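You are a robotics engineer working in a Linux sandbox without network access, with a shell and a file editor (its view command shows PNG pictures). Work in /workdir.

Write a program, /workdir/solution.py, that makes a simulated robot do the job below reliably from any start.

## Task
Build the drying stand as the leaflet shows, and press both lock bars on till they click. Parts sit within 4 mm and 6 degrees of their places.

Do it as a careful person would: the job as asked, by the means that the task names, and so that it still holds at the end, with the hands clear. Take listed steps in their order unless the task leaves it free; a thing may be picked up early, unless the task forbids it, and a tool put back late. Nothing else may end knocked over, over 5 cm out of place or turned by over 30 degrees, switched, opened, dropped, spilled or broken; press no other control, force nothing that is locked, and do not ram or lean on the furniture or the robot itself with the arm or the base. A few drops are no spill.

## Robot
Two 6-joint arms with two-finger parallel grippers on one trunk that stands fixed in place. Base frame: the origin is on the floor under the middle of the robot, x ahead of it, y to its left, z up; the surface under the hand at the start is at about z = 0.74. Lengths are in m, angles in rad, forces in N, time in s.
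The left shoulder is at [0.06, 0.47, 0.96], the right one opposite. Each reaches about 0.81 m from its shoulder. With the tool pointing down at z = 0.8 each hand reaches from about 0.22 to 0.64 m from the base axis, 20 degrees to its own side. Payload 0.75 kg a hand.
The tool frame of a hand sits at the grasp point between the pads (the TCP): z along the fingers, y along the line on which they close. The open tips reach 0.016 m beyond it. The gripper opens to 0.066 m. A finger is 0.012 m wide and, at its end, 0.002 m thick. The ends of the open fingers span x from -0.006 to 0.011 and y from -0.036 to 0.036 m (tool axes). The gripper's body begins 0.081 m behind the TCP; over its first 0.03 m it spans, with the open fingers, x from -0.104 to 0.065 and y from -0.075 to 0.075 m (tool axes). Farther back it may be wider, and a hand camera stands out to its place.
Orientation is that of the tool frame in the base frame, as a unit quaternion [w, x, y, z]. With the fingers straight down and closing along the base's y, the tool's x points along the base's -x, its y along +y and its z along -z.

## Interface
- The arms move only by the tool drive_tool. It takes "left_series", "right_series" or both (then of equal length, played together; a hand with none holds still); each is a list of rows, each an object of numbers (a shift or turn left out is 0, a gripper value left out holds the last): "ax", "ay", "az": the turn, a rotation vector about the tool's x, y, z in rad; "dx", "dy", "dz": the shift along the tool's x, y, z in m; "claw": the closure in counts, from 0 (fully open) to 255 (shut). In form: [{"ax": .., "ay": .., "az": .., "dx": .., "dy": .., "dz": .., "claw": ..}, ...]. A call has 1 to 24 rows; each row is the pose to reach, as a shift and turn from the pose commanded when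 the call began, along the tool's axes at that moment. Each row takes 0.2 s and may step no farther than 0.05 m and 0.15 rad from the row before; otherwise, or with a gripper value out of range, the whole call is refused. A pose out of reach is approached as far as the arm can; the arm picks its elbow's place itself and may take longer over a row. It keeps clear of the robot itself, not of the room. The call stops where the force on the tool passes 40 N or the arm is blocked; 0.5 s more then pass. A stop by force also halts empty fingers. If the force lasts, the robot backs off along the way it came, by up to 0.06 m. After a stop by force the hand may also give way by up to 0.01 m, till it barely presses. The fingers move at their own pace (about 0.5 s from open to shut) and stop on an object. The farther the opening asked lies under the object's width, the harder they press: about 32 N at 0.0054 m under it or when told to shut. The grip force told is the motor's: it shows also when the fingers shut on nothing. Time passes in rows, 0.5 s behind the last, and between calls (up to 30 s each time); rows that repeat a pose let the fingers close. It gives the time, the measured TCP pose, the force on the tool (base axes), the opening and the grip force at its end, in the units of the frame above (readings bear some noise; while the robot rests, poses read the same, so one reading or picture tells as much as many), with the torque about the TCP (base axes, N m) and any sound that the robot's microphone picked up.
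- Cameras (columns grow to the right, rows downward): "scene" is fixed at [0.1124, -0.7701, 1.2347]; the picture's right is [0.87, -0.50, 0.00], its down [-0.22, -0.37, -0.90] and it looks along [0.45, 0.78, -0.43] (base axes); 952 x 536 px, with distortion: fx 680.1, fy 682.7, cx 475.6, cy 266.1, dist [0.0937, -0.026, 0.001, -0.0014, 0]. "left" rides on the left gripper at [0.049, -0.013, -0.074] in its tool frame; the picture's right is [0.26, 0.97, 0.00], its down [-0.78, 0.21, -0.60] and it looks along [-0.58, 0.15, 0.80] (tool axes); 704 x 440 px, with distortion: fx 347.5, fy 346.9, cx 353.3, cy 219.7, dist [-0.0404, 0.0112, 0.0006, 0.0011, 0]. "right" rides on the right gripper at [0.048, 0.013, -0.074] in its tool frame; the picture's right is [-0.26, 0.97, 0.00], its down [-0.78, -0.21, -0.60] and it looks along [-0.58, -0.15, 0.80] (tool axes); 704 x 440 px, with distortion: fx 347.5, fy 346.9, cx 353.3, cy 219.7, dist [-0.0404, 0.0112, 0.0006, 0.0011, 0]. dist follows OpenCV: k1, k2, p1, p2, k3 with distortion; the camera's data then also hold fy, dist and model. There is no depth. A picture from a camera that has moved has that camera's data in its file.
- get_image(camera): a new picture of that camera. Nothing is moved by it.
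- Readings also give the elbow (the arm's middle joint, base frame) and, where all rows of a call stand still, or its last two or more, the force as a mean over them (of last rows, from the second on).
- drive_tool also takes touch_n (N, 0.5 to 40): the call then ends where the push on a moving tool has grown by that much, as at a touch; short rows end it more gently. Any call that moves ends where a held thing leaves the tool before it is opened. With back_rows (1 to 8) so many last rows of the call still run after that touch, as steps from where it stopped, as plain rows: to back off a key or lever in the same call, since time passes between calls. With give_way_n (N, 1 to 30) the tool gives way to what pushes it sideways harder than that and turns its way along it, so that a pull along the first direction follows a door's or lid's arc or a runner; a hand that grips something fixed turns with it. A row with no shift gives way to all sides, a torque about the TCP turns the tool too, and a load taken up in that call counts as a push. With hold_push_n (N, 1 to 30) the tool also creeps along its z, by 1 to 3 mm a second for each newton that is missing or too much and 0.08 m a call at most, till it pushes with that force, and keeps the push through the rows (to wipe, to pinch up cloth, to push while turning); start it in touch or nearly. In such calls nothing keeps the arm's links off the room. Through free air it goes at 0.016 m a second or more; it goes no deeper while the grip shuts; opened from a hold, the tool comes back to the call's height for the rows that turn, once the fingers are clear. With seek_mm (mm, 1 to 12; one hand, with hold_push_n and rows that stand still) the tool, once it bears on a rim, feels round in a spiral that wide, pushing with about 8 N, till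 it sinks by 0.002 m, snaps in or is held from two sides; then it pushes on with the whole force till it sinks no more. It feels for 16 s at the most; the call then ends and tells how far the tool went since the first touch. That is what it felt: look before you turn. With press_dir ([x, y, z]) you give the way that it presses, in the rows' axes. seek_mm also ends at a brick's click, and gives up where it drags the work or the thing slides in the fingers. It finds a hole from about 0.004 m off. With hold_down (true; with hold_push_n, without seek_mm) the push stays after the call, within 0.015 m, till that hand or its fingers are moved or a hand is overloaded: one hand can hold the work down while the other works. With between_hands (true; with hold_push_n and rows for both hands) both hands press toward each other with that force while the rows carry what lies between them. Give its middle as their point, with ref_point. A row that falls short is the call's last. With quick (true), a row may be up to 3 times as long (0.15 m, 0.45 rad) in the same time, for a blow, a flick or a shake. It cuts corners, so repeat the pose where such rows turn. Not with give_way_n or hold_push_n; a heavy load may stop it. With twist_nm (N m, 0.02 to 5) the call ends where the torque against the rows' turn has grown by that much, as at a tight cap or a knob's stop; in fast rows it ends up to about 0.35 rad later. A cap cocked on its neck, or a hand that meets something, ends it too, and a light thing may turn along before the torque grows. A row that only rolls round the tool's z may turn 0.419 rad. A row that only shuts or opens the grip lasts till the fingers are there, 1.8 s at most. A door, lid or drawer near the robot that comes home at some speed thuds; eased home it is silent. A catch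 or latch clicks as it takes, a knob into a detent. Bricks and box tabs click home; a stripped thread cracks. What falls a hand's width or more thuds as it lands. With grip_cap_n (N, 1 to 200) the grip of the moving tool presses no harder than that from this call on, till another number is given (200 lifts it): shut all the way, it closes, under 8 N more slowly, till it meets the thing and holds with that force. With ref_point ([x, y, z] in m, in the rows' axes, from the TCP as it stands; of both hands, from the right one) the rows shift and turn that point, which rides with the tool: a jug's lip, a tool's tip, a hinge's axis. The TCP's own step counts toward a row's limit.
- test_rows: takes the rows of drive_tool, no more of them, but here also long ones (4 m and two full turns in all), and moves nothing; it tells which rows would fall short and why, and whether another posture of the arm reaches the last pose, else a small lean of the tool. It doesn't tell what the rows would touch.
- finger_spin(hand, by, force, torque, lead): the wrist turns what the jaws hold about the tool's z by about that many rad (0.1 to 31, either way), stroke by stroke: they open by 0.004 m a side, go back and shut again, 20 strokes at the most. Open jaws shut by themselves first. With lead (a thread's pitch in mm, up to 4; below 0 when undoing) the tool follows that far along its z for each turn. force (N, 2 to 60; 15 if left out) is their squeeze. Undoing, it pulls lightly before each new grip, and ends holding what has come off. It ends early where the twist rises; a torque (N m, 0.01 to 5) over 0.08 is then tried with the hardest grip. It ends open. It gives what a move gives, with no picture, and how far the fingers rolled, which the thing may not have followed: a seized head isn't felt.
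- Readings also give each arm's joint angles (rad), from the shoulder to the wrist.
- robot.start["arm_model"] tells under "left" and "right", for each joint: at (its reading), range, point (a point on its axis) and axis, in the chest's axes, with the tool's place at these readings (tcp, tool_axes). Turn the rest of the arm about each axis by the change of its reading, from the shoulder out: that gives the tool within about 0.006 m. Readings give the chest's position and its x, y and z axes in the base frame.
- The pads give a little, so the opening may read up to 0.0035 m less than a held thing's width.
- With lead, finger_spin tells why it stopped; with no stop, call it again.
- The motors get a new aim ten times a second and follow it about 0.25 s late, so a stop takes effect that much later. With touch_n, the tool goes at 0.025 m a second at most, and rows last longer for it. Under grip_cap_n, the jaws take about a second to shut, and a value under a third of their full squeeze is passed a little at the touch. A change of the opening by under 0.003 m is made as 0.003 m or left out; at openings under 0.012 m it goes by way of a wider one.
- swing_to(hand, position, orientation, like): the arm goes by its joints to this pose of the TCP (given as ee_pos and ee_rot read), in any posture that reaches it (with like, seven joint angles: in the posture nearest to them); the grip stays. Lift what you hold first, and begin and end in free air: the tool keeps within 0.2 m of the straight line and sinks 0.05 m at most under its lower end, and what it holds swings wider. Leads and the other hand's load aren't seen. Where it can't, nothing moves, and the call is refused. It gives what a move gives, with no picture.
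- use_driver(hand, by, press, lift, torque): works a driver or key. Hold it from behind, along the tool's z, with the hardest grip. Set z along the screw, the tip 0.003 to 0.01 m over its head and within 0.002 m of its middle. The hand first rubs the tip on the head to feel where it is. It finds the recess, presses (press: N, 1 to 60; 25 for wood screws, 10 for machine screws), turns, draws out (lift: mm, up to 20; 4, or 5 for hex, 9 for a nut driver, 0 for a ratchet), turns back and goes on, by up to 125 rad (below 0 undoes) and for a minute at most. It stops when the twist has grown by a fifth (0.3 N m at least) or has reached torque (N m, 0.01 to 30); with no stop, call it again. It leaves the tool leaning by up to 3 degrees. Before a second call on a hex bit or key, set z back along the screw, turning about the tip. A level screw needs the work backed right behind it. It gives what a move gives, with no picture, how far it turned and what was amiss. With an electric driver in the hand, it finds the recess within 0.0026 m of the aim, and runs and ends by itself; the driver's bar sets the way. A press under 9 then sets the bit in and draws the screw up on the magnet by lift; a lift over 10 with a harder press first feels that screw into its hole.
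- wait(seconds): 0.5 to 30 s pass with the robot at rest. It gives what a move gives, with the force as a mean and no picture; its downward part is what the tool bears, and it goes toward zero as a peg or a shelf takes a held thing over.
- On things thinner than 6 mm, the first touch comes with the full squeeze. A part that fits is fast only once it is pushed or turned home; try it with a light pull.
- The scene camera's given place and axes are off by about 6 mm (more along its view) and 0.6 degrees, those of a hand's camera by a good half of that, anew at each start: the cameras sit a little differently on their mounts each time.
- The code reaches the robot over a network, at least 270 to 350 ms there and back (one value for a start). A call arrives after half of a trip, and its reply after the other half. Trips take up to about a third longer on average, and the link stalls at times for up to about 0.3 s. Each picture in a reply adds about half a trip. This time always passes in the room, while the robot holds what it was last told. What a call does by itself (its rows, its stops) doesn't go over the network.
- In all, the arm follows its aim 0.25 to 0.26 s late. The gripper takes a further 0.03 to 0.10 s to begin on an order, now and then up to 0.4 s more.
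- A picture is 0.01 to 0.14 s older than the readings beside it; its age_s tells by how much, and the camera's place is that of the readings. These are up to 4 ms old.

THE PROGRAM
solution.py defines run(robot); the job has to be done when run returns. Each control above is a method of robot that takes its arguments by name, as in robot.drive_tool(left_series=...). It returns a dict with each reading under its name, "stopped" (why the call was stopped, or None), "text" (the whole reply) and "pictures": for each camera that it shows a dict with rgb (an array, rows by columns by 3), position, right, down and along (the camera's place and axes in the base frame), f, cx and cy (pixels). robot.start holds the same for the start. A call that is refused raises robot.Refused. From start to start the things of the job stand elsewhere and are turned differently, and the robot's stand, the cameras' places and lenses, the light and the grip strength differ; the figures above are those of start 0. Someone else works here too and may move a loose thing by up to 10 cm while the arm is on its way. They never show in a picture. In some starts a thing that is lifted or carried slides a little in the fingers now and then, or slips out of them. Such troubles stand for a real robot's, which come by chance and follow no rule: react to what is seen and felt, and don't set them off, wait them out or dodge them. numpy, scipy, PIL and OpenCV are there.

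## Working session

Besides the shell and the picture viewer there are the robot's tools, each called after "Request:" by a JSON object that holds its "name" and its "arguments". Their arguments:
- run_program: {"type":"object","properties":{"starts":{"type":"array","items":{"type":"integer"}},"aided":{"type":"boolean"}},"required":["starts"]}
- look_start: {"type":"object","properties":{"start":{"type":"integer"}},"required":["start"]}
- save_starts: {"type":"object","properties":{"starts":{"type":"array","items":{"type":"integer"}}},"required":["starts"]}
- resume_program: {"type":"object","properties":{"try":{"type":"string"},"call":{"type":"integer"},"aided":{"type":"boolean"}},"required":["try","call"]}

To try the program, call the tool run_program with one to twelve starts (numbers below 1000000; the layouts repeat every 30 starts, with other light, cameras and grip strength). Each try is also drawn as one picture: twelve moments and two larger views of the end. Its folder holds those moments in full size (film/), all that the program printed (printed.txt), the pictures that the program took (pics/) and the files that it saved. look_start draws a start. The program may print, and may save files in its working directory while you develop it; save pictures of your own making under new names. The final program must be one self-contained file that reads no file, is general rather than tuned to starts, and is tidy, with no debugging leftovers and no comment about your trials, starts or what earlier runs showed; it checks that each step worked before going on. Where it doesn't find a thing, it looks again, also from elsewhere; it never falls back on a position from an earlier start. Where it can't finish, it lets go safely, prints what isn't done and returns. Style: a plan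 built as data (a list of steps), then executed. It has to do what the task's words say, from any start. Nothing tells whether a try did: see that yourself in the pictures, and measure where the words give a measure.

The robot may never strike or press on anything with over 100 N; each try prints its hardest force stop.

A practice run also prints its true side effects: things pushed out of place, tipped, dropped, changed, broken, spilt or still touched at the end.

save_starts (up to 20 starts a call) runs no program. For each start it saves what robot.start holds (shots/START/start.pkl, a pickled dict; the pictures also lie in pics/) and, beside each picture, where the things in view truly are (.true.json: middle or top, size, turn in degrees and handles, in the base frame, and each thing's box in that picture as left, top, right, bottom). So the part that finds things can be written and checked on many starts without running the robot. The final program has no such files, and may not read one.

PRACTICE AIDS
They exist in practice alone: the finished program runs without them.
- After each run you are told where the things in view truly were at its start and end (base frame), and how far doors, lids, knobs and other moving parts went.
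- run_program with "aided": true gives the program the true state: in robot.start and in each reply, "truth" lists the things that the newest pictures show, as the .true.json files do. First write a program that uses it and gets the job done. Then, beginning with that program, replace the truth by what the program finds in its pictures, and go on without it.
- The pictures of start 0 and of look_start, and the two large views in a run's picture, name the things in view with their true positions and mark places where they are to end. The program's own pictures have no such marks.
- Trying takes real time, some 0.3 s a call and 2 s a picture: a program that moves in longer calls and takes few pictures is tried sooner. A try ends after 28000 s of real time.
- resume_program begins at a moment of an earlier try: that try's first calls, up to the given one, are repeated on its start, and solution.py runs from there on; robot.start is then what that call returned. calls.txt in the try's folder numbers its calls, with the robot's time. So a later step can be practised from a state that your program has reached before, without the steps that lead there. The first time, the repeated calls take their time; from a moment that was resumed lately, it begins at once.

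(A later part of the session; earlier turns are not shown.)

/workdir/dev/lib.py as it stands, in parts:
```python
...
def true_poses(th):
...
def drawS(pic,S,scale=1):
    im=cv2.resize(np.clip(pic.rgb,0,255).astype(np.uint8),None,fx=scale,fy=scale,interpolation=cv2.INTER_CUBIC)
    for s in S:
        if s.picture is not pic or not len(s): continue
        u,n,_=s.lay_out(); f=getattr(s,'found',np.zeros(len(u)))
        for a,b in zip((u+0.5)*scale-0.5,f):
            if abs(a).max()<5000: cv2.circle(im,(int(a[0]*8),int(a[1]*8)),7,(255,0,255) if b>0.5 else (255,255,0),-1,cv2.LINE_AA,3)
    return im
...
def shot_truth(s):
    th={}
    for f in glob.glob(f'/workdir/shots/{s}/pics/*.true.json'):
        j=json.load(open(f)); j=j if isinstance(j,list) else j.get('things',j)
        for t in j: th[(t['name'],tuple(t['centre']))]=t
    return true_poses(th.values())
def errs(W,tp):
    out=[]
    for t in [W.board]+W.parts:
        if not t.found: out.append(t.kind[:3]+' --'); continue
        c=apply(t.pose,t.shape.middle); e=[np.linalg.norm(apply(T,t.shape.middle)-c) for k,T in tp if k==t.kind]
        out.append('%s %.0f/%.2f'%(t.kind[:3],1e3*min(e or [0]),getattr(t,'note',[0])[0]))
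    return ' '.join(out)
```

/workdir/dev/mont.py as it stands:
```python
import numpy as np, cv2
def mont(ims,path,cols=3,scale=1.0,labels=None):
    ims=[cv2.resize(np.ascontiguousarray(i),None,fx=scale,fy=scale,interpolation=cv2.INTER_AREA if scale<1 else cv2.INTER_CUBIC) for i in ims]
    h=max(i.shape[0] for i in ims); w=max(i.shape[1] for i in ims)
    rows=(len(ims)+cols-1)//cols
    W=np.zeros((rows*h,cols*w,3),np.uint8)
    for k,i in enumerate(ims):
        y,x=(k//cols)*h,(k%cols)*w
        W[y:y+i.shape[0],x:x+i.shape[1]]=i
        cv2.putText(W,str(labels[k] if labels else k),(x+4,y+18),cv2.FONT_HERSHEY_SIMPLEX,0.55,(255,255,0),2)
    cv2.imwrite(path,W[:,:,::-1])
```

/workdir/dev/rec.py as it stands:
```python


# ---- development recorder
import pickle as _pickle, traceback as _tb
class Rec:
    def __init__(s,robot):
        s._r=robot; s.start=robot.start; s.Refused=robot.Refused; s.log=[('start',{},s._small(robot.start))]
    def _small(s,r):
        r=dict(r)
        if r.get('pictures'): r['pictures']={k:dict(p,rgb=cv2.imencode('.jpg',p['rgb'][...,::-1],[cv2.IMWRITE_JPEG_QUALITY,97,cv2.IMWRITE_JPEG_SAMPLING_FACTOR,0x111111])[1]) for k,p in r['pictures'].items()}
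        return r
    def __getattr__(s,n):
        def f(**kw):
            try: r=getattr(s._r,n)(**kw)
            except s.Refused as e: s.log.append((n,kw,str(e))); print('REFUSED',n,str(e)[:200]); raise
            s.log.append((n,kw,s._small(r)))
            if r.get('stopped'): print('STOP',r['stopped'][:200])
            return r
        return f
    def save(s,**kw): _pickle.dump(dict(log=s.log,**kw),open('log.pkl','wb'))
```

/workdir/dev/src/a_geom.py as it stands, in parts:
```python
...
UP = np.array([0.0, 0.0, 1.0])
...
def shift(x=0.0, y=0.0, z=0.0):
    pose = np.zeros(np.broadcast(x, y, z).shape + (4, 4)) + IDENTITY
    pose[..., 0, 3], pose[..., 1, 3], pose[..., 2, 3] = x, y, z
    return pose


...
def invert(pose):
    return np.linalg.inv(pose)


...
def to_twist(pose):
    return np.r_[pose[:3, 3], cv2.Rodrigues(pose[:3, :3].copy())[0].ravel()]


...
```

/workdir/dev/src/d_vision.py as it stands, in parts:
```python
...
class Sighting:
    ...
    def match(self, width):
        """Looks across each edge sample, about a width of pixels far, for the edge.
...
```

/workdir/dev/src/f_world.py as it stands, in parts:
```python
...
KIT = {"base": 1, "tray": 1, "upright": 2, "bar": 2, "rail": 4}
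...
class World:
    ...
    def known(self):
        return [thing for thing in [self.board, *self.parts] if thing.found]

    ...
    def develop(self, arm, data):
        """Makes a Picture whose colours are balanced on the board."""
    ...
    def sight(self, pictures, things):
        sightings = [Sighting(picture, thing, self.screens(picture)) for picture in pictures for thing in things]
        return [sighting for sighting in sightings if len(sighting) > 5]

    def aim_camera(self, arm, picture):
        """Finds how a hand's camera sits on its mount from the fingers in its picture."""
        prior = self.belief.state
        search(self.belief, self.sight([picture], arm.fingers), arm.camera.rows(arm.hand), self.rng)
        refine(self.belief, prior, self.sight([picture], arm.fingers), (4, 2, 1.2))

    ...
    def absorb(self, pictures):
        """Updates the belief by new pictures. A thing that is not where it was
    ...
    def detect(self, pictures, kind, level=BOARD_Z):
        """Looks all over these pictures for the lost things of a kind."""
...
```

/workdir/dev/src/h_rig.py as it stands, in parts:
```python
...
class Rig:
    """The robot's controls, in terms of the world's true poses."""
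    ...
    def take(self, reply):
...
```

Request:
{"name": "run_program", "arguments": {"starts": [0,5,6,7,10,11,13,16,17,24,27,29], "aided": true}}

```text
start 0: the program ran to its end; ended at 178 s after 86 calls; force stops 0; side effects: none; picture: runs/009_start0/film.png
truly, at the start (base frame, m): bamboo stand base middle [0.583, -0.09, 0.758], turned -90.0 degrees; drip tray middle [0.418, -0.09, 0.76], turned -88.0 degrees; stand upright middle [0.425, -0.298, 0.752], turned 2.0 degrees; stand upright middle [0.621, -0.298, 0.752], turned 2.0 degrees; bamboo rail middle [0.503, 0.169, 0.756], turned 0.0 degrees; bamboo rail middle [0.503, 0.135, 0.756], turned 0.0 degrees; bamboo rail middle [0.503, 0.101, 0.756], turned 0.0 degrees; bamboo rail middle [0.503, 0.067, 0.756], turned 0.0 degrees; lock bar middle [0.418, 0.026, 0.753], turned -90.0 degrees; lock bar middle [0.418, -0.206, 0.753], turned -90.0 degrees; yellow t-shirt middle [0.571, 0.349, 0.772], its own corners (two of the hem, then the upper outer ends) [[0.492, 0.345, 0.741], [0.564, 0.353, 0.741], [0.62, 0.251, 0.741], [0.516, 0.426, 0.741]], the middle of its top edge [0.655, 0.327, 0.745], 20% lying open; stand parts board middle [0.523, -0.09, 0.748], turned -90.0 degrees
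truly, at the end (base frame, m): bamboo stand base middle [0.583, -0.09, 0.758], turned -90.0 degrees; drip tray middle [0.418, -0.09, 0.76], turned -88.0 degrees; stand upright middle [0.425, -0.298, 0.752], turned 2.0 degrees; stand upright middle [0.621, -0.298, 0.752], turned 2.0 degrees; bamboo rail middle [0.503, 0.169, 0.756], turned 0.0 degrees; bamboo rail middle [0.503, 0.135, 0.756], turned 0.0 degrees; bamboo rail middle [0.503, 0.101, 0.756], turned 0.0 degrees; bamboo rail middle [0.503, 0.067, 0.756], turned 0.0 degrees; lock bar middle [0.418, 0.026, 0.753], turned -90.0 degrees; lock bar middle [0.418, -0.206, 0.753], turned -90.0 degrees; stand parts board middle [0.523, -0.09, 0.748], turned -90.0 degrees; yellow t-shirt middle [0.571, 0.349, 0.772], its own corners (two of the hem, then the upper outer ends) [[0.492, 0.345, 0.741], [0.564, 0.353, 0.741], [0.62, 0.251, 0.741], [0.516, 0.426, 0.741]], the middle of its top edge [0.655, 0.327, 0.745], 20% lying open; drying stand leaflet middle [0.868, -0.055, 0.873], turned -95.0 degrees

start 5: the program ran to its end; ended at 174 s after 86 calls; force stops 0; side effects: none; picture: runs/009_start5/film.png
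truly, at the start (base frame, m): bamboo stand base middle [0.591, -0.075, 0.758], turned -10.0 degrees; drip tray middle [0.368, -0.09, 0.76], turned -88.0 degrees; stand upright middle [0.375, -0.298, 0.752], turned 2.0 degrees; stand upright middle [0.571, -0.298, 0.752], turned 2.0 degrees; bamboo rail middle [0.453, 0.169, 0.756], turned 0.0 degrees; bamboo rail middle [0.453, 0.135, 0.756], turned 0.0 degrees; bamboo rail middle [0.453, 0.101, 0.756], turned 0.0 degrees; bamboo rail middle [0.453, 0.067, 0.756], turned 0.0 degrees; lock bar middle [0.368, 0.026, 0.753], turned -90.0 degrees; lock bar middle [0.368, -0.206, 0.753], turned -90.0 degrees; stand parts board middle [0.473, -0.09, 0.748], turned -90.0 degrees; yellow t-shirt middle [0.521, 0.349, 0.772], its own corners (two of the hem, then the upper outer ends) [[0.442, 0.345, 0.741], [0.514, 0.353, 0.741], [0.57, 0.251, 0.741], [0.466, 0.426, 0.741]], the middle of its top edge [0.605, 0.327, 0.745], 20% lying open
truly, at the end (base frame, m): bamboo stand base middle [0.591, -0.075, 0.758], turned -10.0 degrees; drip tray middle [0.368, -0.09, 0.76], turned -88.0 degrees; stand upright middle [0.375, -0.298, 0.752], turned 2.0 degrees; stand upright middle [0.571, -0.298, 0.752], turned 2.0 degrees; bamboo rail middle [0.453, 0.169, 0.756], turned 0.0 degrees; bamboo rail middle [0.453, 0.135, 0.756], turned 0.0 degrees; bamboo rail middle [0.453, 0.101, 0.756], turned 0.0 degrees; bamboo rail middle [0.453, 0.067, 0.756], turned 0.0 degrees; lock bar middle [0.368, 0.026, 0.753], turned -90.0 degrees; lock bar middle [0.368, -0.206, 0.753], turned -90.0 degrees; stand parts board middle [0.473, -0.09, 0.748], turned -90.0 degrees; yellow t-shirt middle [0.521, 0.349, 0.772], its own corners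 (two of the hem, then the upper outer ends) [[0.442, 0.345, 0.741], [0.514, 0.353, 0.741], [0.57, 0.251, 0.741], [0.466, 0.426, 0.741]], the middle of its top edge [0.605, 0.327, 0.745], 20% lying open; drying stand leaflet middle [0.837, -0.047, 0.873], turned -89.0 degrees

start 6: the program ran to its end; ended at 181 s after 86 calls; force stops 0; side effects: none; picture: runs/009_start6/film.png
truly, at the start (base frame, m): bamboo stand base middle [0.545, -0.039, 0.758], turned 177.0 degrees; drip tray middle [0.318, -0.04, 0.76], turned -88.0 degrees; stand upright middle [0.326, -0.248, 0.752], turned 4.0 degrees; stand upright middle [0.522, -0.248, 0.752], turned 4.0 degrees; bamboo rail middle [0.468, 0.261, 0.748], turned -178.0 degrees; bamboo rail middle [0.403, 0.185, 0.756], turned 0.0 degrees; bamboo rail middle [0.403, 0.151, 0.756], turned 0.0 degrees; bamboo rail middle [0.403, 0.117, 0.756], turned 0.0 degrees; lock bar middle [0.538, -0.149, 0.753], turned -96.0 degrees; lock bar middle [0.318, -0.156, 0.753], turned -90.0 degrees; stand parts board middle [0.423, -0.04, 0.748], turned -90.0 degrees; yellow t-shirt middle [0.471, 0.4, 0.772], its own corners (two of the hem, then the upper outer ends) [[0.392, 0.395, 0.741], [0.464, 0.404, 0.741], [0.52, 0.301, 0.741], [0.416, 0.476, 0.741]], the middle of its top edge [0.555, 0.377, 0.745], 20% lying open
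truly, at the end (base frame, m): bamboo stand base middle [0.545, -0.039, 0.758], turned 177.0 degrees; drip tray middle [0.318, -0.04, 0.76], turned -88.0 degrees; stand upright middle [0.326, -0.248, 0.752], turned 4.0 degrees; stand upright middle [0.522, -0.248, 0.752], turned 4.0 degrees; bamboo rail middle [0.468, 0.261, 0.748], turned -178.0 degrees; bamboo rail middle [0.403, 0.185, 0.756], turned 0.0 degrees; bamboo rail middle [0.403, 0.151, 0.756], turned 0.0 degrees; bamboo rail middle [0.403, 0.117, 0.756], turned 0.0 degrees; lock bar middle [0.538, -0.149, 0.753], turned -96.0 degrees; lock bar middle [0.318, -0.156, 0.753], turned -90.0 degrees; stand parts board middle [0.423, -0.04, 0.748], turned -90.0 degrees; yellow t-shirt middle [0.471, 0.4, 0.772], its own corners (two of the hem, then the upper outer ends) [[0.392, 0.395, 0.741], [0.464, 0.404, 0.741], [0.52, 0.301, 0.741], [0.416, 0.476, 0.741]], the middle of its top edge [0.555, 0.377, 0.745], 20% lying open; drying stand leaflet middle [0.786, -0.04, 0.873], turned -90.0 degrees

start 7: the program ran to its end; ended at 181 s after 86 calls; force stops 0; side effects: none; picture: runs/009_start7/film.png
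truly, at the start (base frame, m): bamboo stand base middle [0.483, -0.14, 0.758], turned -90.0 degrees; drip tray middle [0.318, -0.14, 0.76], turned -88.0 degrees; stand upright middle [0.326, -0.348, 0.752], turned 2.0 degrees; stand upright middle [0.522, -0.348, 0.752], turned 2.0 degrees; bamboo rail middle [0.403, 0.119, 0.756], turned 0.0 degrees; bamboo rail middle [0.403, 0.085, 0.756], turned 0.0 degrees; bamboo rail middle [0.403, 0.051, 0.756], turned 0.0 degrees; bamboo rail middle [0.403, 0.017, 0.756], turned 0.0 degrees; lock bar middle [0.318, -0.024, 0.753], turned -90.0 degrees; lock bar middle [0.318, -0.256, 0.753], turned -90.0 degrees; stand parts board middle [0.423, -0.14, 0.748], turned -90.0 degrees; yellow t-shirt middle [0.471, 0.3, 0.772], its own corners (two of the hem, then the upper outer ends) [[0.392, 0.295, 0.741], [0.464, 0.304, 0.741], [0.52, 0.201, 0.741], [0.416, 0.376, 0.741]], the middle of its top edge [0.555, 0.277, 0.745], 20% lying open
truly, at the end (base frame, m): bamboo stand base middle [0.483, -0.14, 0.758], turned -90.0 degrees; drip tray middle [0.318, -0.14, 0.76], turned -88.0 degrees; stand upright middle [0.326, -0.348, 0.752], turned 2.0 degrees; stand upright middle [0.522, -0.348, 0.752], turned 2.0 degrees; bamboo rail middle [0.403, 0.119, 0.756], turned 0.0 degrees; bamboo rail middle [0.403, 0.085, 0.756], turned 0.0 degrees; bamboo rail middle [0.403, 0.051, 0.756], turned 0.0 degrees; bamboo rail middle [0.403, 0.017, 0.756], turned 0.0 degrees; lock bar middle [0.318, -0.024, 0.753], turned -90.0 degrees; lock bar middle [0.318, -0.256, 0.753], turned -90.0 degrees; stand parts board middle [0.423, -0.14, 0.748], turned -90.0 degrees; yellow t-shirt middle [0.471, 0.3, 0.772], its own corners (two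 of the hem, then the upper outer ends) [[0.392, 0.295, 0.741], [0.464, 0.304, 0.741], [0.52, 0.201, 0.741], [0.416, 0.376, 0.741]], the middle of its top edge [0.555, 0.277, 0.745], 20% lying open; drying stand leaflet middle [0.753, -0.179, 0.873], turned -91.0 degrees; folded yellow t-shirt middle [0.498, 0.561, 0.771], turned -89.0 degrees; folded yellow t-shirt middle [0.508, 0.565, 0.75], turned -91.0 degrees

start 10: the program ran to its end; ended at 177 s after 86 calls; force stops 0; side effects: none; picture: runs/009_start10/film.png
truly, at the start (base frame, m): bamboo stand base middle [0.583, -0.09, 0.758], turned -90.0 degrees; drip tray middle [0.418, -0.09, 0.76], turned -88.0 degrees; stand upright middle [0.425, -0.298, 0.752], turned 2.0 degrees; stand upright middle [0.621, -0.298, 0.752], turned 2.0 degrees; bamboo rail middle [0.477, 0.194, 0.751], turned -176.0 degrees; bamboo rail middle [0.503, 0.135, 0.756], turned 0.0 degrees; bamboo rail middle [0.503, 0.101, 0.756], turned 0.0 degrees; bamboo rail middle [0.503, 0.067, 0.756], turned 0.0 degrees; lock bar middle [0.418, 0.026, 0.753], turned -90.0 degrees; lock bar middle [0.418, -0.206, 0.753], turned -90.0 degrees; stand parts board middle [0.523, -0.09, 0.748], turned -90.0 degrees
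truly, at the end (base frame, m): bamboo stand base middle [0.583, -0.09, 0.758], turned -90.0 degrees; drip tray middle [0.418, -0.09, 0.76], turned -88.0 degrees; stand upright middle [0.425, -0.298, 0.752], turned 2.0 degrees; stand upright middle [0.621, -0.298, 0.752], turned 2.0 degrees; bamboo rail middle [0.477, 0.194, 0.751], turned -176.0 degrees; bamboo rail middle [0.503, 0.135, 0.756], turned 0.0 degrees; bamboo rail middle [0.503, 0.101, 0.756], turned 0.0 degrees; bamboo rail middle [0.503, 0.067, 0.756], turned 0.0 degrees; lock bar middle [0.418, 0.026, 0.753], turned -90.0 degrees; lock bar middle [0.418, -0.206, 0.753], turned -90.0 degrees; stand parts board middle [0.523, -0.09, 0.748], turned -90.0 degrees; yellow t-shirt middle [0.571, 0.349, 0.772], its own corners (two of the hem, then the upper outer ends) [[0.492, 0.345, 0.741], [0.564, 0.353, 0.741], [0.62, 0.251, 0.741], [0.516, 0.426, 0.741]], the middle of its top edge [0.655, 0.327, 0.745], 20% lying open

start 11: the program ran to its end; ended at 182 s after 86 calls; force stops 0; side effects: none; picture: runs/009_start11/film.png
truly, at the start (base frame, m): bamboo stand base middle [0.533, 0.06, 0.758], turned -90.0 degrees; drip tray middle [0.362, 0.079, 0.76], turned 8.0 degrees; stand upright middle [0.375, -0.148, 0.752], turned 2.0 degrees; stand upright middle [0.571, -0.148, 0.752], turned 2.0 degrees; bamboo rail middle [0.453, 0.319, 0.756], turned 0.0 degrees; bamboo rail middle [0.453, 0.285, 0.756], turned 0.0 degrees; bamboo rail middle [0.453, 0.251, 0.756], turned 0.0 degrees; bamboo rail middle [0.453, 0.217, 0.756], turned 0.0 degrees; lock bar middle [0.368, 0.176, 0.753], turned -90.0 degrees; lock bar middle [0.368, -0.056, 0.753], turned -90.0 degrees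; stand parts board middle [0.473, 0.06, 0.748], turned -90.0 degrees; yellow t-shirt middle [0.521, 0.499, 0.772], its own corners (two of the hem, then the upper outer ends) [[0.442, 0.495, 0.741], [0.514, 0.503, 0.741], [0.57, 0.401, 0.741], [0.466, 0.576, 0.741]], the middle of its top edge [0.605, 0.477, 0.745], 20% lying open
truly, at the end (base frame, m): bamboo stand base middle [0.533, 0.06, 0.758], turned -90.0 degrees; drip tray middle [0.362, 0.079, 0.76], turned 8.0 degrees; stand upright middle [0.375, -0.148, 0.752], turned 2.0 degrees; stand upright middle [0.571, -0.148, 0.752], turned 2.0 degrees; bamboo rail middle [0.453, 0.319, 0.756], turned 0.0 degrees; bamboo rail middle [0.453, 0.285, 0.756], turned 0.0 degrees; bamboo rail middle [0.453, 0.251, 0.756], turned 0.0 degrees; bamboo rail middle [0.453, 0.217, 0.756], turned 0.0 degrees; lock bar middle [0.368, 0.176, 0.753], turned -90.0 degrees; lock bar middle [0.368, -0.056, 0.753], turned -90.0 degrees; stand parts board middle [0.473, 0.06, 0.748], turned -90.0 degrees; blue mailer right front ear middle [0.509, -0.034, 0.541], turned to -0.0 degrees (shut 90.0, open 0.0); blue mailer right wall top middle [0.603, -0.075, 0.541], turned to 0.0 degrees (shut 90.0, open 0.0); blue mailer right inner wall middle [0.603, -0.109, 0.541], turned to 0.0 degrees (shut 90.0, open 0.0); blue mailer right outer wall middle [0.603, -0.04, 0.541], turned to 0.0 degrees (shut 90.0, open 0.0); yellow t-shirt middle [0.521, 0.499, 0.772], its own corners (two of the hem, then the upper outer ends) [[0.442, 0.495, 0.741], [0.514, 0.503, 0.741], [0.57, 0.401, 0.741], [0.466, 0.576, 0.741]], the middle of its top edge [0.605, 0.477, 0.745], 20% lying open
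truly, parts that move: blue mailer right front ear turns from 90 (shut) to 0 (open) degrees: -0 at the start, -0 to -0 on the way, -0 at the end; blue mailer right wall top turns from 90 (shut) to 0 (open) degrees: 0 at the start, 0 to 0 on the way, 0 at the end; blue mailer right inner wall turns from 90 (shut) to 0 (open) degrees: 0 at the start, 0 to 0 on the way, 0 at the end; blue mailer front wall turns from 90 (shut) to 0 (open) degrees: 0 at the start, 0 to 0 on the way, 0 at the end; blue mailer right outer wall turns from 90 (shut) to 0 (open) degrees: 0 at the start, 0 to 0 on the way, 0 at the end

start 13: the program ran to its end; ended at 174 s after 86 calls; force stops 0; side effects: none; picture: runs/009_start13/film.png
truly, at the start (base frame, m): bamboo stand base middle [0.598, 0.069, 0.758], turned -8.0 degrees; drip tray middle [0.368, 0.06, 0.76], turned -88.0 degrees; stand upright middle [0.375, -0.148, 0.752], turned 2.0 degrees; stand upright middle [0.571, -0.148, 0.752], turned 2.0 degrees; bamboo rail middle [0.453, 0.319, 0.756], turned 0.0 degrees; bamboo rail middle [0.453, 0.285, 0.756], turned 0.0 degrees; bamboo rail middle [0.453, 0.251, 0.756], turned 0.0 degrees; bamboo rail middle [0.453, 0.217, 0.756], turned 0.0 degrees; lock bar middle [0.368, 0.176, 0.753], turned -90.0 degrees; lock bar middle [0.368, -0.056, 0.753], turned -90.0 degrees; yellow t-shirt middle [0.521, 0.499, 0.772], its own corners (two of the hem, then the upper outer ends) [[0.442, 0.495, 0.741], [0.514, 0.503, 0.741], [0.57, 0.401, 0.741], [0.466, 0.576, 0.741]], the middle of its top edge [0.605, 0.477, 0.745], 20% lying open; stand parts board middle [0.473, 0.06, 0.748], turned -90.0 degrees
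truly, at the end (base frame, m): bamboo stand base middle [0.598, 0.069, 0.758], turned -8.0 degrees; drip tray middle [0.368, 0.06, 0.76], turned -88.0 degrees; stand upright middle [0.375, -0.148, 0.752], turned 2.0 degrees; stand upright middle [0.571, -0.148, 0.752], turned 2.0 degrees; bamboo rail middle [0.453, 0.319, 0.756], turned 0.0 degrees; bamboo rail middle [0.453, 0.285, 0.756], turned 0.0 degrees; bamboo rail middle [0.453, 0.251, 0.756], turned 0.0 degrees; bamboo rail middle [0.453, 0.217, 0.756], turned 0.0 degrees; lock bar middle [0.368, 0.176, 0.753], turned -90.0 degrees; lock bar middle [0.368, -0.056, 0.753], turned -90.0 degrees; stand parts board middle [0.473, 0.06, 0.748], turned -90.0 degrees; yellow t-shirt middle [0.521, 0.499, 0.772], its own corners (two of the hem, then the upper outer ends) [[0.442, 0.495, 0.741], [0.514, 0.503, 0.741], [0.57, 0.401, 0.741], [0.466, 0.576, 0.741]], the middle of its top edge [0.605, 0.477, 0.745], 20% lying open; drying stand leaflet middle [0.836, 0.06, 0.873], turned -90.0 degrees

start 16: the program ran to its end; ended at 175 s after 86 calls; force stops 0; side effects: none; picture: runs/009_start16/film.png
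truly, at the start (base frame, m): bamboo stand base middle [0.533, -0.09, 0.758], turned -90.0 degrees; drip tray middle [0.368, -0.09, 0.76], turned -88.0 degrees; stand upright middle [0.375, -0.298, 0.752], turned 2.0 degrees; stand upright middle [0.571, -0.298, 0.752], turned 2.0 degrees; bamboo rail middle [0.453, 0.169, 0.756], turned 0.0 degrees; bamboo rail middle [0.462, 0.215, 0.748], turned -178.0 degrees; bamboo rail middle [0.453, 0.101, 0.756], turned 0.0 degrees; bamboo rail middle [0.453, 0.067, 0.756], turned 0.0 degrees; lock bar middle [0.368, 0.026, 0.753], turned -90.0 degrees; lock bar middle [0.368, -0.206, 0.753], turned -90.0 degrees; stand parts board middle [0.473, -0.09, 0.748], turned -90.0 degrees
truly, at the end (base frame, m): bamboo stand base middle [0.533, -0.09, 0.758], turned -90.0 degrees; drip tray middle [0.368, -0.09, 0.76], turned -88.0 degrees; stand upright middle [0.375, -0.298, 0.752], turned 2.0 degrees; stand upright middle [0.571, -0.298, 0.752], turned 2.0 degrees; bamboo rail middle [0.453, 0.169, 0.756], turned 0.0 degrees; bamboo rail middle [0.462, 0.215, 0.748], turned -178.0 degrees; bamboo rail middle [0.453, 0.101, 0.756], turned 0.0 degrees; bamboo rail middle [0.453, 0.067, 0.756], turned 0.0 degrees; lock bar middle [0.368, 0.026, 0.753], turned -90.0 degrees; lock bar middle [0.368, -0.206, 0.753], turned -90.0 degrees; stand parts board middle [0.473, -0.09, 0.748], turned -90.0 degrees; yellow t-shirt middle [0.521, 0.349, 0.772], its own corners (two of the hem, then the upper outer ends) [[0.442, 0.345, 0.741], [0.514, 0.353, 0.741], [0.57, 0.251, 0.741], [0.466, 0.426, 0.741]], the middle of its top edge [0.605, 0.327, 0.745], 20% lying open; drying stand leaflet middle [0.797, -0.037, 0.873], turned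 -87.0 degrees; blue mailer right outer wall middle [0.603, -0.19, 0.541], turned to 0.0 degrees (shut 90.0, open 0.0); blue mailer right wall top middle [0.603, -0.225, 0.541], turned to 0.0 degrees (shut 90.0, open 0.0); blue mailer right inner wall middle [0.603, -0.259, 0.541], turned to 0.0 degrees (shut 90.0, open 0.0)
truly, parts that move: blue mailer right outer wall turns from 90 (shut) to 0 (open) degrees: 0 at the start, 0 to 0 on the way, 0 at the end; blue mailer right wall top turns from 90 (shut) to 0 (open) degrees: 0 at the start, 0 to 0 on the way, 0 at the end; blue mailer right inner wall turns from 90 (shut) to 0 (open) degrees: 0 at the start, 0 to 0 on the way, 0 at the end

start 17: the program ran to its end; ended at 179 s after 86 calls; force stops 0; side effects: none; picture: runs/009_start17/film.png
truly, at the start (base frame, m): bamboo stand base middle [0.483, -0.04, 0.758], turned -90.0 degrees; drip tray middle [0.318, -0.04, 0.76], turned -88.0 degrees; stand upright middle [0.325, -0.248, 0.752], turned 2.0 degrees; stand upright middle [0.521, -0.248, 0.752], turned 2.0 degrees; bamboo rail middle [0.403, 0.219, 0.756], turned 0.0 degrees; bamboo rail middle [0.415, 0.249, 0.748], turned 0.0 degrees; bamboo rail middle [0.403, 0.151, 0.756], turned 0.0 degrees; bamboo rail middle [0.403, 0.117, 0.756], turned 0.0 degrees; lock bar middle [0.318, 0.076, 0.753], turned -90.0 degrees; lock bar middle [0.318, -0.156, 0.753], turned -90.0 degrees; stand parts board middle [0.423, -0.04, 0.748], turned -90.0 degrees; yellow t-shirt middle [0.471, 0.399, 0.772], its own corners (two of the hem, then the upper outer ends) [[0.392, 0.395, 0.741], [0.464, 0.403, 0.741], [0.52, 0.301, 0.741], [0.416, 0.476, 0.741]], the middle of its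 top edge [0.555, 0.377, 0.745], 20% lying open; drying stand leaflet middle [0.766, 0.048, 0.873], turned -85.0 degrees
truly, at the end (base frame, m): bamboo stand base middle [0.483, -0.04, 0.758], turned -90.0 degrees; drip tray middle [0.318, -0.04, 0.76], turned -88.0 degrees; stand upright middle [0.325, -0.248, 0.752], turned 2.0 degrees; stand upright middle [0.521, -0.248, 0.752], turned 2.0 degrees; bamboo rail middle [0.403, 0.219, 0.756], turned 0.0 degrees; bamboo rail middle [0.415, 0.249, 0.748], turned 0.0 degrees; bamboo rail middle [0.403, 0.151, 0.756], turned 0.0 degrees; bamboo rail middle [0.403, 0.117, 0.756], turned 0.0 degrees; lock bar middle [0.318, 0.076, 0.753], turned -90.0 degrees; lock bar middle [0.318, -0.156, 0.753], turned -90.0 degrees; stand parts board middle [0.423, -0.04, 0.748], turned -90.0 degrees; yellow t-shirt middle [0.471, 0.399, 0.772], its own corners (two of the hem, then the upper outer ends) [[0.392, 0.395, 0.741], [0.464, 0.403, 0.741], [0.52, 0.301, 0.741], [0.416, 0.476, 0.741]], the middle of its top edge [0.555, 0.377, 0.745], 20% lying open; drying stand leaflet middle [0.766, 0.048, 0.873], turned -85.0 degrees; blue mailer right inner wall middle [0.553, -0.209, 0.541], turned to 0.0 degrees (shut 90.0, open 0.0)
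truly, parts that move: blue mailer right inner wall turns from 90 (shut) to 0 (open) degrees: 0 at the start, 0 to 0 on the way, 0 at the end

start 24: the program ran to its end; ended at 178 s after 86 calls; force stops 0; side effects: none; picture: runs/009_start24/film.png
truly, at the start (base frame, m): bamboo stand base middle [0.483, 0.06, 0.758], turned -90.0 degrees; drip tray middle [0.318, 0.06, 0.76], turned -88.0 degrees; stand upright middle [0.325, -0.148, 0.752], turned 2.0 degrees; stand upright middle [0.521, -0.148, 0.752], turned 2.0 degrees; bamboo rail middle [0.403, 0.319, 0.756], turned 0.0 degrees; bamboo rail middle [0.403, 0.285, 0.756], turned 0.0 degrees; bamboo rail middle [0.403, 0.251, 0.756], turned 0.0 degrees; bamboo rail middle [0.403, 0.217, 0.756], turned 0.0 degrees; lock bar middle [0.318, 0.176, 0.753], turned -90.0 degrees; lock bar middle [0.318, -0.056, 0.753], turned -90.0 degrees; stand parts board middle [0.423, 0.06, 0.748], turned -90.0 degrees; yellow t-shirt middle [0.471, 0.499, 0.772], its own corners (two of the hem, then the upper outer ends) [[0.392, 0.495, 0.741], [0.464, 0.503, 0.741], [0.52, 0.401, 0.741], [0.416, 0.576, 0.741]], the middle of its top edge [0.555, 0.477, 0.745], 20% lying open; drying stand leaflet middle [0.75, 0.07, 0.873], turned -91.0 degrees
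truly, at the end (base frame, m): bamboo stand base middle [0.483, 0.06, 0.758], turned -90.0 degrees; drip tray middle [0.318, 0.06, 0.76], turned -88.0 degrees; stand upright middle [0.325, -0.148, 0.752], turned 2.0 degrees; stand upright middle [0.521, -0.148, 0.752], turned 2.0 degrees; bamboo rail middle [0.403, 0.319, 0.756], turned 0.0 degrees; bamboo rail middle [0.403, 0.285, 0.756], turned 0.0 degrees; bamboo rail middle [0.403, 0.251, 0.756], turned 0.0 degrees; bamboo rail middle [0.403, 0.217, 0.756], turned 0.0 degrees; lock bar middle [0.318, 0.176, 0.753], turned -90.0 degrees; lock bar middle [0.318, -0.056, 0.753], turned -90.0 degrees; stand parts board middle [0.423, 0.06, 0.748], turned -90.0 degrees; drying stand leaflet middle [0.75, 0.07, 0.873], turned -91.0 degrees; yellow t-shirt middle [0.471, 0.499, 0.772], its own corners (two of the hem, then the upper outer ends) [[0.392, 0.495, 0.741], [0.464, 0.503, 0.741], [0.52, 0.401, 0.741], [0.416, 0.576, 0.741]], the middle of its top edge [0.555, 0.477, 0.745], 20% lying open

start 27: the program ran to its end; ended at 174 s after 86 calls; force stops 0; side effects: none; picture: runs/009_start27/film.png
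truly, at the start (base frame, m): bamboo stand base middle [0.483, -0.09, 0.758], turned -90.0 degrees; drip tray middle [0.318, -0.09, 0.76], turned -88.0 degrees; stand upright middle [0.325, -0.298, 0.752], turned 2.0 degrees; stand upright middle [0.521, -0.298, 0.752], turned 2.0 degrees; bamboo rail middle [0.39, 0.204, 0.748], turned -180.0 degrees; bamboo rail middle [0.403, 0.135, 0.756], turned 0.0 degrees; bamboo rail middle [0.403, 0.101, 0.756], turned 0.0 degrees; bamboo rail middle [0.403, 0.067, 0.756], turned 0.0 degrees; lock bar middle [0.318, 0.026, 0.753], turned -90.0 degrees; lock bar middle [0.318, -0.206, 0.753], turned -90.0 degrees; stand parts board middle [0.423, -0.09, 0.748], turned -90.0 degrees; yellow t-shirt middle [0.471, 0.349, 0.772], its own corners (two of the hem, then the upper outer ends) [[0.392, 0.345, 0.741], [0.464, 0.353, 0.741], [0.52, 0.251, 0.741], [0.416, 0.426, 0.741]], the middle of its top edge [0.555, 0.327, 0.745], 20% lying open
truly, at the end (base frame, m): bamboo stand base middle [0.483, -0.09, 0.758], turned -90.0 degrees; drip tray middle [0.318, -0.09, 0.76], turned -88.0 degrees; stand upright middle [0.325, -0.298, 0.752], turned 2.0 degrees; stand upright middle [0.521, -0.298, 0.752], turned 2.0 degrees; bamboo rail middle [0.39, 0.204, 0.748], turned -180.0 degrees; bamboo rail middle [0.403, 0.135, 0.756], turned 0.0 degrees; bamboo rail middle [0.403, 0.101, 0.756], turned 0.0 degrees; bamboo rail middle [0.403, 0.067, 0.756], turned 0.0 degrees; lock bar middle [0.318, 0.026, 0.753], turned -90.0 degrees; lock bar middle [0.318, -0.206, 0.753], turned -90.0 degrees; stand parts board middle [0.423, -0.09, 0.748], turned -90.0 degrees; drying stand leaflet middle [0.761, -0.042, 0.873], turned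 -92.0 degrees; yellow t-shirt middle [0.471, 0.349, 0.772], its own corners (two of the hem, then the upper outer ends) [[0.392, 0.345, 0.741], [0.464, 0.353, 0.741], [0.52, 0.251, 0.741], [0.416, 0.426, 0.741]], the middle of its top edge [0.555, 0.327, 0.745], 20% lying open

start 29: the program ran to its end; ended at 177 s after 86 calls; force stops 0; side effects: none; picture: runs/009_start29/film.png
truly, at the start (base frame, m): bamboo stand base middle [0.536, -0.07, 0.758], turned -173.0 degrees; drip tray middle [0.318, -0.09, 0.76], turned -88.0 degrees; stand upright middle [0.326, -0.298, 0.752], turned 1.0 degrees; stand upright middle [0.522, -0.298, 0.752], turned 1.0 degrees; bamboo rail middle [0.403, 0.169, 0.756], turned 0.0 degrees; bamboo rail middle [0.403, 0.135, 0.756], turned 0.0 degrees; bamboo rail middle [0.403, 0.101, 0.756], turned 0.0 degrees; bamboo rail middle [0.403, 0.067, 0.756], turned 0.0 degrees; lock bar middle [0.318, 0.026, 0.753], turned -90.0 degrees; lock bar middle [0.318, -0.206, 0.753], turned -90.0 degrees; stand parts board middle [0.423, -0.09, 0.748], turned -90.0 degrees; yellow t-shirt middle [0.471, 0.35, 0.772], its own corners (two of the hem, then the upper outer ends) [[0.392, 0.345, 0.741], [0.464, 0.354, 0.741], [0.52, 0.251, 0.741], [0.416, 0.426, 0.741]], the middle of its top edge [0.555, 0.327, 0.745], 20% lying open
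truly, at the end (base frame, m): bamboo stand base middle [0.536, -0.07, 0.758], turned -173.0 degrees; drip tray middle [0.318, -0.09, 0.76], turned -88.0 degrees; stand upright middle [0.326, -0.298, 0.752], turned 1.0 degrees; stand upright middle [0.522, -0.298, 0.752], turned 1.0 degrees; bamboo rail middle [0.403, 0.169, 0.756], turned 0.0 degrees; bamboo rail middle [0.403, 0.135, 0.756], turned 0.0 degrees; bamboo rail middle [0.403, 0.101, 0.756], turned 0.0 degrees; bamboo rail middle [0.403, 0.067, 0.756], turned 0.0 degrees; lock bar middle [0.318, 0.026, 0.753], turned -90.0 degrees; lock bar middle [0.318, -0.206, 0.753], turned -90.0 degrees; stand parts board middle [0.423, -0.09, 0.748], turned -90.0 degrees; yellow t-shirt middle [0.471, 0.35, 0.772], its own corners (two of the hem, then the upper outer ends) [[0.392, 0.345, 0.741], [0.464, 0.354, 0.741], [0.52, 0.251, 0.741], [0.416, 0.426, 0.741]], the middle of its top edge [0.555, 0.327, 0.745], 20% lying open; blue mailer right front ear middle [0.459, -0.183, 0.541], turned to -0.0 degrees (shut 90.0, open 0.0); drying stand leaflet middle [0.79, -0.077, 0.873], turned -89.0 degrees
truly, parts that move: blue mailer right front ear turns from 90 (shut) to 0 (open) degrees: -0 at the start, -0 to -0 on the way, -0 at the end
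```

```bash
cd /workdir/dev
cat >> lib.py <<'E'
def load(run):
    d=pickle.load(open(f'/workdir/runs/{run}/log.pkl','rb'))
    for n,kw,r in d['log']:
        if isinstance(r,dict):
            for p in (r.get('pictures') or {}).values(): p['rgb']=np.ascontiguousarray(cv2.imdecode(p['rgb'],1)[...,::-1])
    return d
S9=[0,5,6,7,10,11,13,16,17,24,27,29]
E
cat > t.py <<'E'
from lib import *
E=[];Q=[]
for s in S9:
    d=pickle.load(open(f'/workdir/runs/009_start{s}/log.pkl','rb'))
    e=[]
    for i,(k,G,T,q,qr) in enumerate(d['out']):
        F=invert(G)@shift(*G[:3,3]-(0.09*UP if i<30 else 0)); e.append(to_twist(invert(G@F)@T@F)*1e3); Q.append((qr-q)*1e3)
    E.append(e)
E=np.array(E).reshape(12,2,5,6,6); Q=np.array(Q).reshape(12,2,5,6,6)
for p in range(2):
    for k in range(6): print(p,k,'mean',E[:,p,:,k].mean((0,1)).round(1),'sd',E[:,p,:,k].std((0,1)).round(1),'within',E[:,p,:,k].std(1,ddof=1).mean(0).round(1),'| q',Q[:,p,:,k].mean((0,1)).round(1),Q[:,p,:,k].std((0,1)).round(1))
print(E[0,0,:2].round(1))
E
python3 t.py
```

```text
0 0 mean [-0.4 -0.7 -1.1 -2.8  0.5  0.3] sd [0.8 0.8 1.  3.1 2.3 2.1] within [0.7 0.8 0.9 3.  2.4 1.8] | q [ 0.3  0.8  2.2 -1.9  0.5  1.1] [1.5 2.3 3.1 6.3 2.1 7.4]
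0 1 mean [-0.   0.1  0.3 -0.1  0.   0.2] sd [0.9 0.9 0.9 3.5 2.5 2.3] within [0.8 0.9 0.8 3.1 2.3 2.3] | q [ 0.2 -0.4 -0.7  2.2  0.3 -2.5] [1.  1.7 3.  7.4 2.3 8.3]
0 2 mean [-0.2 -0.3 -0.1 -1.5  0.4  0.3] sd [0.6 0.8 0.8 2.6 2.2 2.8] within [0.6 0.7 0.8 2.4 2.2 2.7] | q [ 0.2 -0.3  0.4  2.   0.4 -2.7] [1.1 1.8 2.6 5.7 2.3 6.6]
0 3 mean [-0.1 -0.2 -0.1 -0.9  0.1  0. ] sd [0.6 0.8 0.8 3.1 2.5 2.6] within [0.6 0.8 0.7 2.9 2.3 2.3] | q [ 0.2 -0.2  0.4  0.9  0.4 -1.3] [1.  1.4 1.8 6.3 2.3 7.1]
0 4 mean [-0.1 -0.  -0.1  0.1  0.2 -0.4] sd [0.6 0.6 0.7 2.6 2.6 2.7] within [0.6 0.6 0.6 2.6 2.4 2.5] | q [ 0.2  0.1  0.2 -0.   0.4  0.7] [1.  1.1 1.4 6.9 2.3 7.5]
0 5 mean [-0.2 -0.1 -0.  -1.2  0.8  0.5] sd [0.6 0.8 0.9 3.1 2.1 2.5] within [0.6 0.7 0.8 3.1 2.  2.1] | q [ 0.1 -0.3 -0.2  3.7 -0.2 -4.4] [1.  1.8 2.6 6.5 2.3 7.1]
1 0 mean [-0.2  0.2 -0.6 -0.8  0.5  0.9] sd [0.8 0.8 1.  1.9 1.9 2.3] within [0.7 0.8 1.  1.9 1.8 2.4] | q [ 0.6  1.3 -0.2 -0.1 -0.1 -0.3] [1.6 2.7 4.5 2.1 3.2 3.4]
1 1 mean [ 0.1  0.4  0.5 -0.5 -0.5  0.5] sd [0.7 0.7 0.7 2.  1.9 2.1] within [0.6 0.6 0.7 1.8 1.7 2. ] | q [ 0.5  0.6 -2.9 -0.8  2.3  0.2] [1.2 2.2 3.5 2.3 2.8 3.1]
1 2 mean [ 0.1  0.4  0.4 -0.8 -0.8  0.9] sd [0.6 0.6 0.7 1.9 1.9 2. ] within [0.6 0.5 0.6 1.6 1.9 1.9] | q [ 0.7  0.7 -2.6 -1.2  1.9  0.2] [0.8 1.9 3.1 2.  2.7 2.7]
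1 3 mean [ 0.1  0.3  0.2 -0.3 -0.7  0.6] sd [0.7 0.6 0.7 2.2 2.4 1.9] within [0.7 0.6 0.6 2.1 2.4 1.8] | q [ 0.4  0.6 -1.5 -0.8  0.6  0.1] [0.9 1.4 2.5 2.1 3.  2.6]
1 4 mean [-0.1  0.1  0.  -0.7  0.   0.9] sd [0.6 0.5 0.7 2.1 2.1 2.3] within [0.5 0.5 0.7 1.8 2.  2.1] | q [ 0.4  0.4 -0.9 -0.4  1.1 -0.4] [0.6 1.2 2.3 2.2 2.7 3.2]
1 5 mean [ 0.3  0.3  0.5 -0.5 -0.9  0.9] sd [0.5 0.6 0.6 1.8 1.7 2.1] within [0.5 0.6 0.5 1.6 1.5 2. ] | q [ 0.2  0.5 -2.7 -1.   1.9 -0.3] [0.7 1.9 2.8 1.9 2.7 2.9]
[[[ 1.5  0.2  1.7  2.  -3.8 -1.2]
  [ 0.3  0.8  1.5  4.1 -3.7  1.9]
  [-0.3 -1.  -0.5 -0.5  0.7 -3.1]
  [ 0.6  0.3  0.8  2.6 -2.5 -2.4]
  [ 0.2  0.   0.1 -0.9  0.9  3.1]
  [ 0.1 -0.6 -0.8 -4.7  1.2  1.4]]

 [[ 0.3  0.1 -2.3 -3.1 -1.  -1.4]
  [-0.8  0.8 -1.1  2.5  2.9 -1.8]
  [-0.5 -0.4 -0.2 -0.4  0.2 -2.4]
  [-0.   0.3  0.7  3.  -1.9 -3.1]
  [-1.4 -0.9 -1.6 -4.9  4.9 -2.5]
  [-0.1  0.2 -0.1  1.2 -1.  -1.7]]]
```

```bash
cd /workdir/dev
cat > d2.py <<'E'
from lib import *
class Fake:
    def __init__(s,st): s.start=st
def survey(s,draw=False):
    d=load(f'009_start{s}'); W=World(); R=Rig(Fake(d['log'][0][2]),W); ims=[]; tp=shot_truth(s); t0=time.time()
    for n,kw,r in d['log'][1:]:
        if n!='get_image': R.take(r); continue
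        a=W.arms[kw['camera']]; pic=W.develop(a,r['pictures'][a.name]); tp+=true_poses(r['truth'])
        W.aim_camera(a,pic)
        S=W.absorb([pic])
        for k in ['board',*KIT]: W.detect([pic],k)
        if draw:
            print(s,W.greys[a].round(),errs(W,tp))
            S=W.sight([pic],W.known()+a.fingers)
            for x in S: x.match(1.2)
            ims.append(drawS(pic,S))
    print(s,'%.0fs'%(time.time()-t0),errs(W,tp))
    if draw: mont(ims,'m0.png',3,0.9)
if __name__=='__main__':
    A=list(map(int,sys.argv[1:]))
    for s in A or S9: survey(s,len(A)==1)
E
python3 d2.py 6
```

```text
6 [84. 97. 97.] boa -- bas 27/0.86 tra -- upr 31/0.69 upr 35/0.64 bar 30/0.84 bar 34/0.89 rai 405/0.52 rai 482/0.65 rai 552/0.75 rai 423/0.64
6 [ 89. 100. 100.] boa -- bas 27/0.86 tra -- upr 30/0.69 upr 33/0.64 bar 30/0.84 bar 33/0.89 rai 405/0.52 rai 482/0.65 rai 553/0.75 rai 424/0.64
6 [81. 92. 92.] boa 28/0.87 bas 27/0.86 tra 78/0.50 upr 31/0.69 upr 34/0.64 bar 30/0.84 bar 33/0.89 rai 405/0.52 rai 15/0.84 rai 554/0.75 rai 423/0.64
6 [79. 88. 90.] boa 29/0.87 bas 27/0.86 tra 78/0.50 upr 31/0.69 upr 34/0.64 bar 30/0.84 bar 33/0.89 rai 405/0.52 rai 15/0.84 rai 553/0.75 rai 423/0.64
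6 [80. 86. 82.] boa 28/0.87 bas 27/0.86 tra 77/0.50 upr 30/0.69 upr 33/0.64 bar 30/0.84 bar 32/0.89 rai 405/0.52 rai 17/0.84 rai 553/0.75 rai 423/0.64
6 [67. 71. 69.] boa 29/0.87 bas 27/0.86 tra 78/0.50 upr 29/0.69 upr 32/0.64 bar 29/0.84 bar 32/0.89 rai 404/0.52 rai 16/0.84 rai 554/0.75 rai 425/0.64
6 [75. 80. 77.] boa 30/0.87 bas 27/0.86 tra 74/0.50 upr 29/0.69 upr 32/0.64 bar 29/0.84 bar 32/0.89 rai 405/0.52 rai 15/0.84 rai 26/0.78 rai 412/0.64
6 [65. 69. 66.] boa 30/0.87 bas 27/0.86 tra 74/0.50 upr 29/0.69 upr 32/0.64 bar 29/0.84 bar 32/0.89 rai 405/0.52 rai 15/0.84 rai 26/0.78 rai 413/0.64
6 8s boa 30/0.87 bas 27/0.86 tra 74/0.50 upr 29/0.69 upr 32/0.64 bar 29/0.84 bar 32/0.89 rai 405/0.52 rai 15/0.84 rai 26/0.78 rai 413/0.64
```

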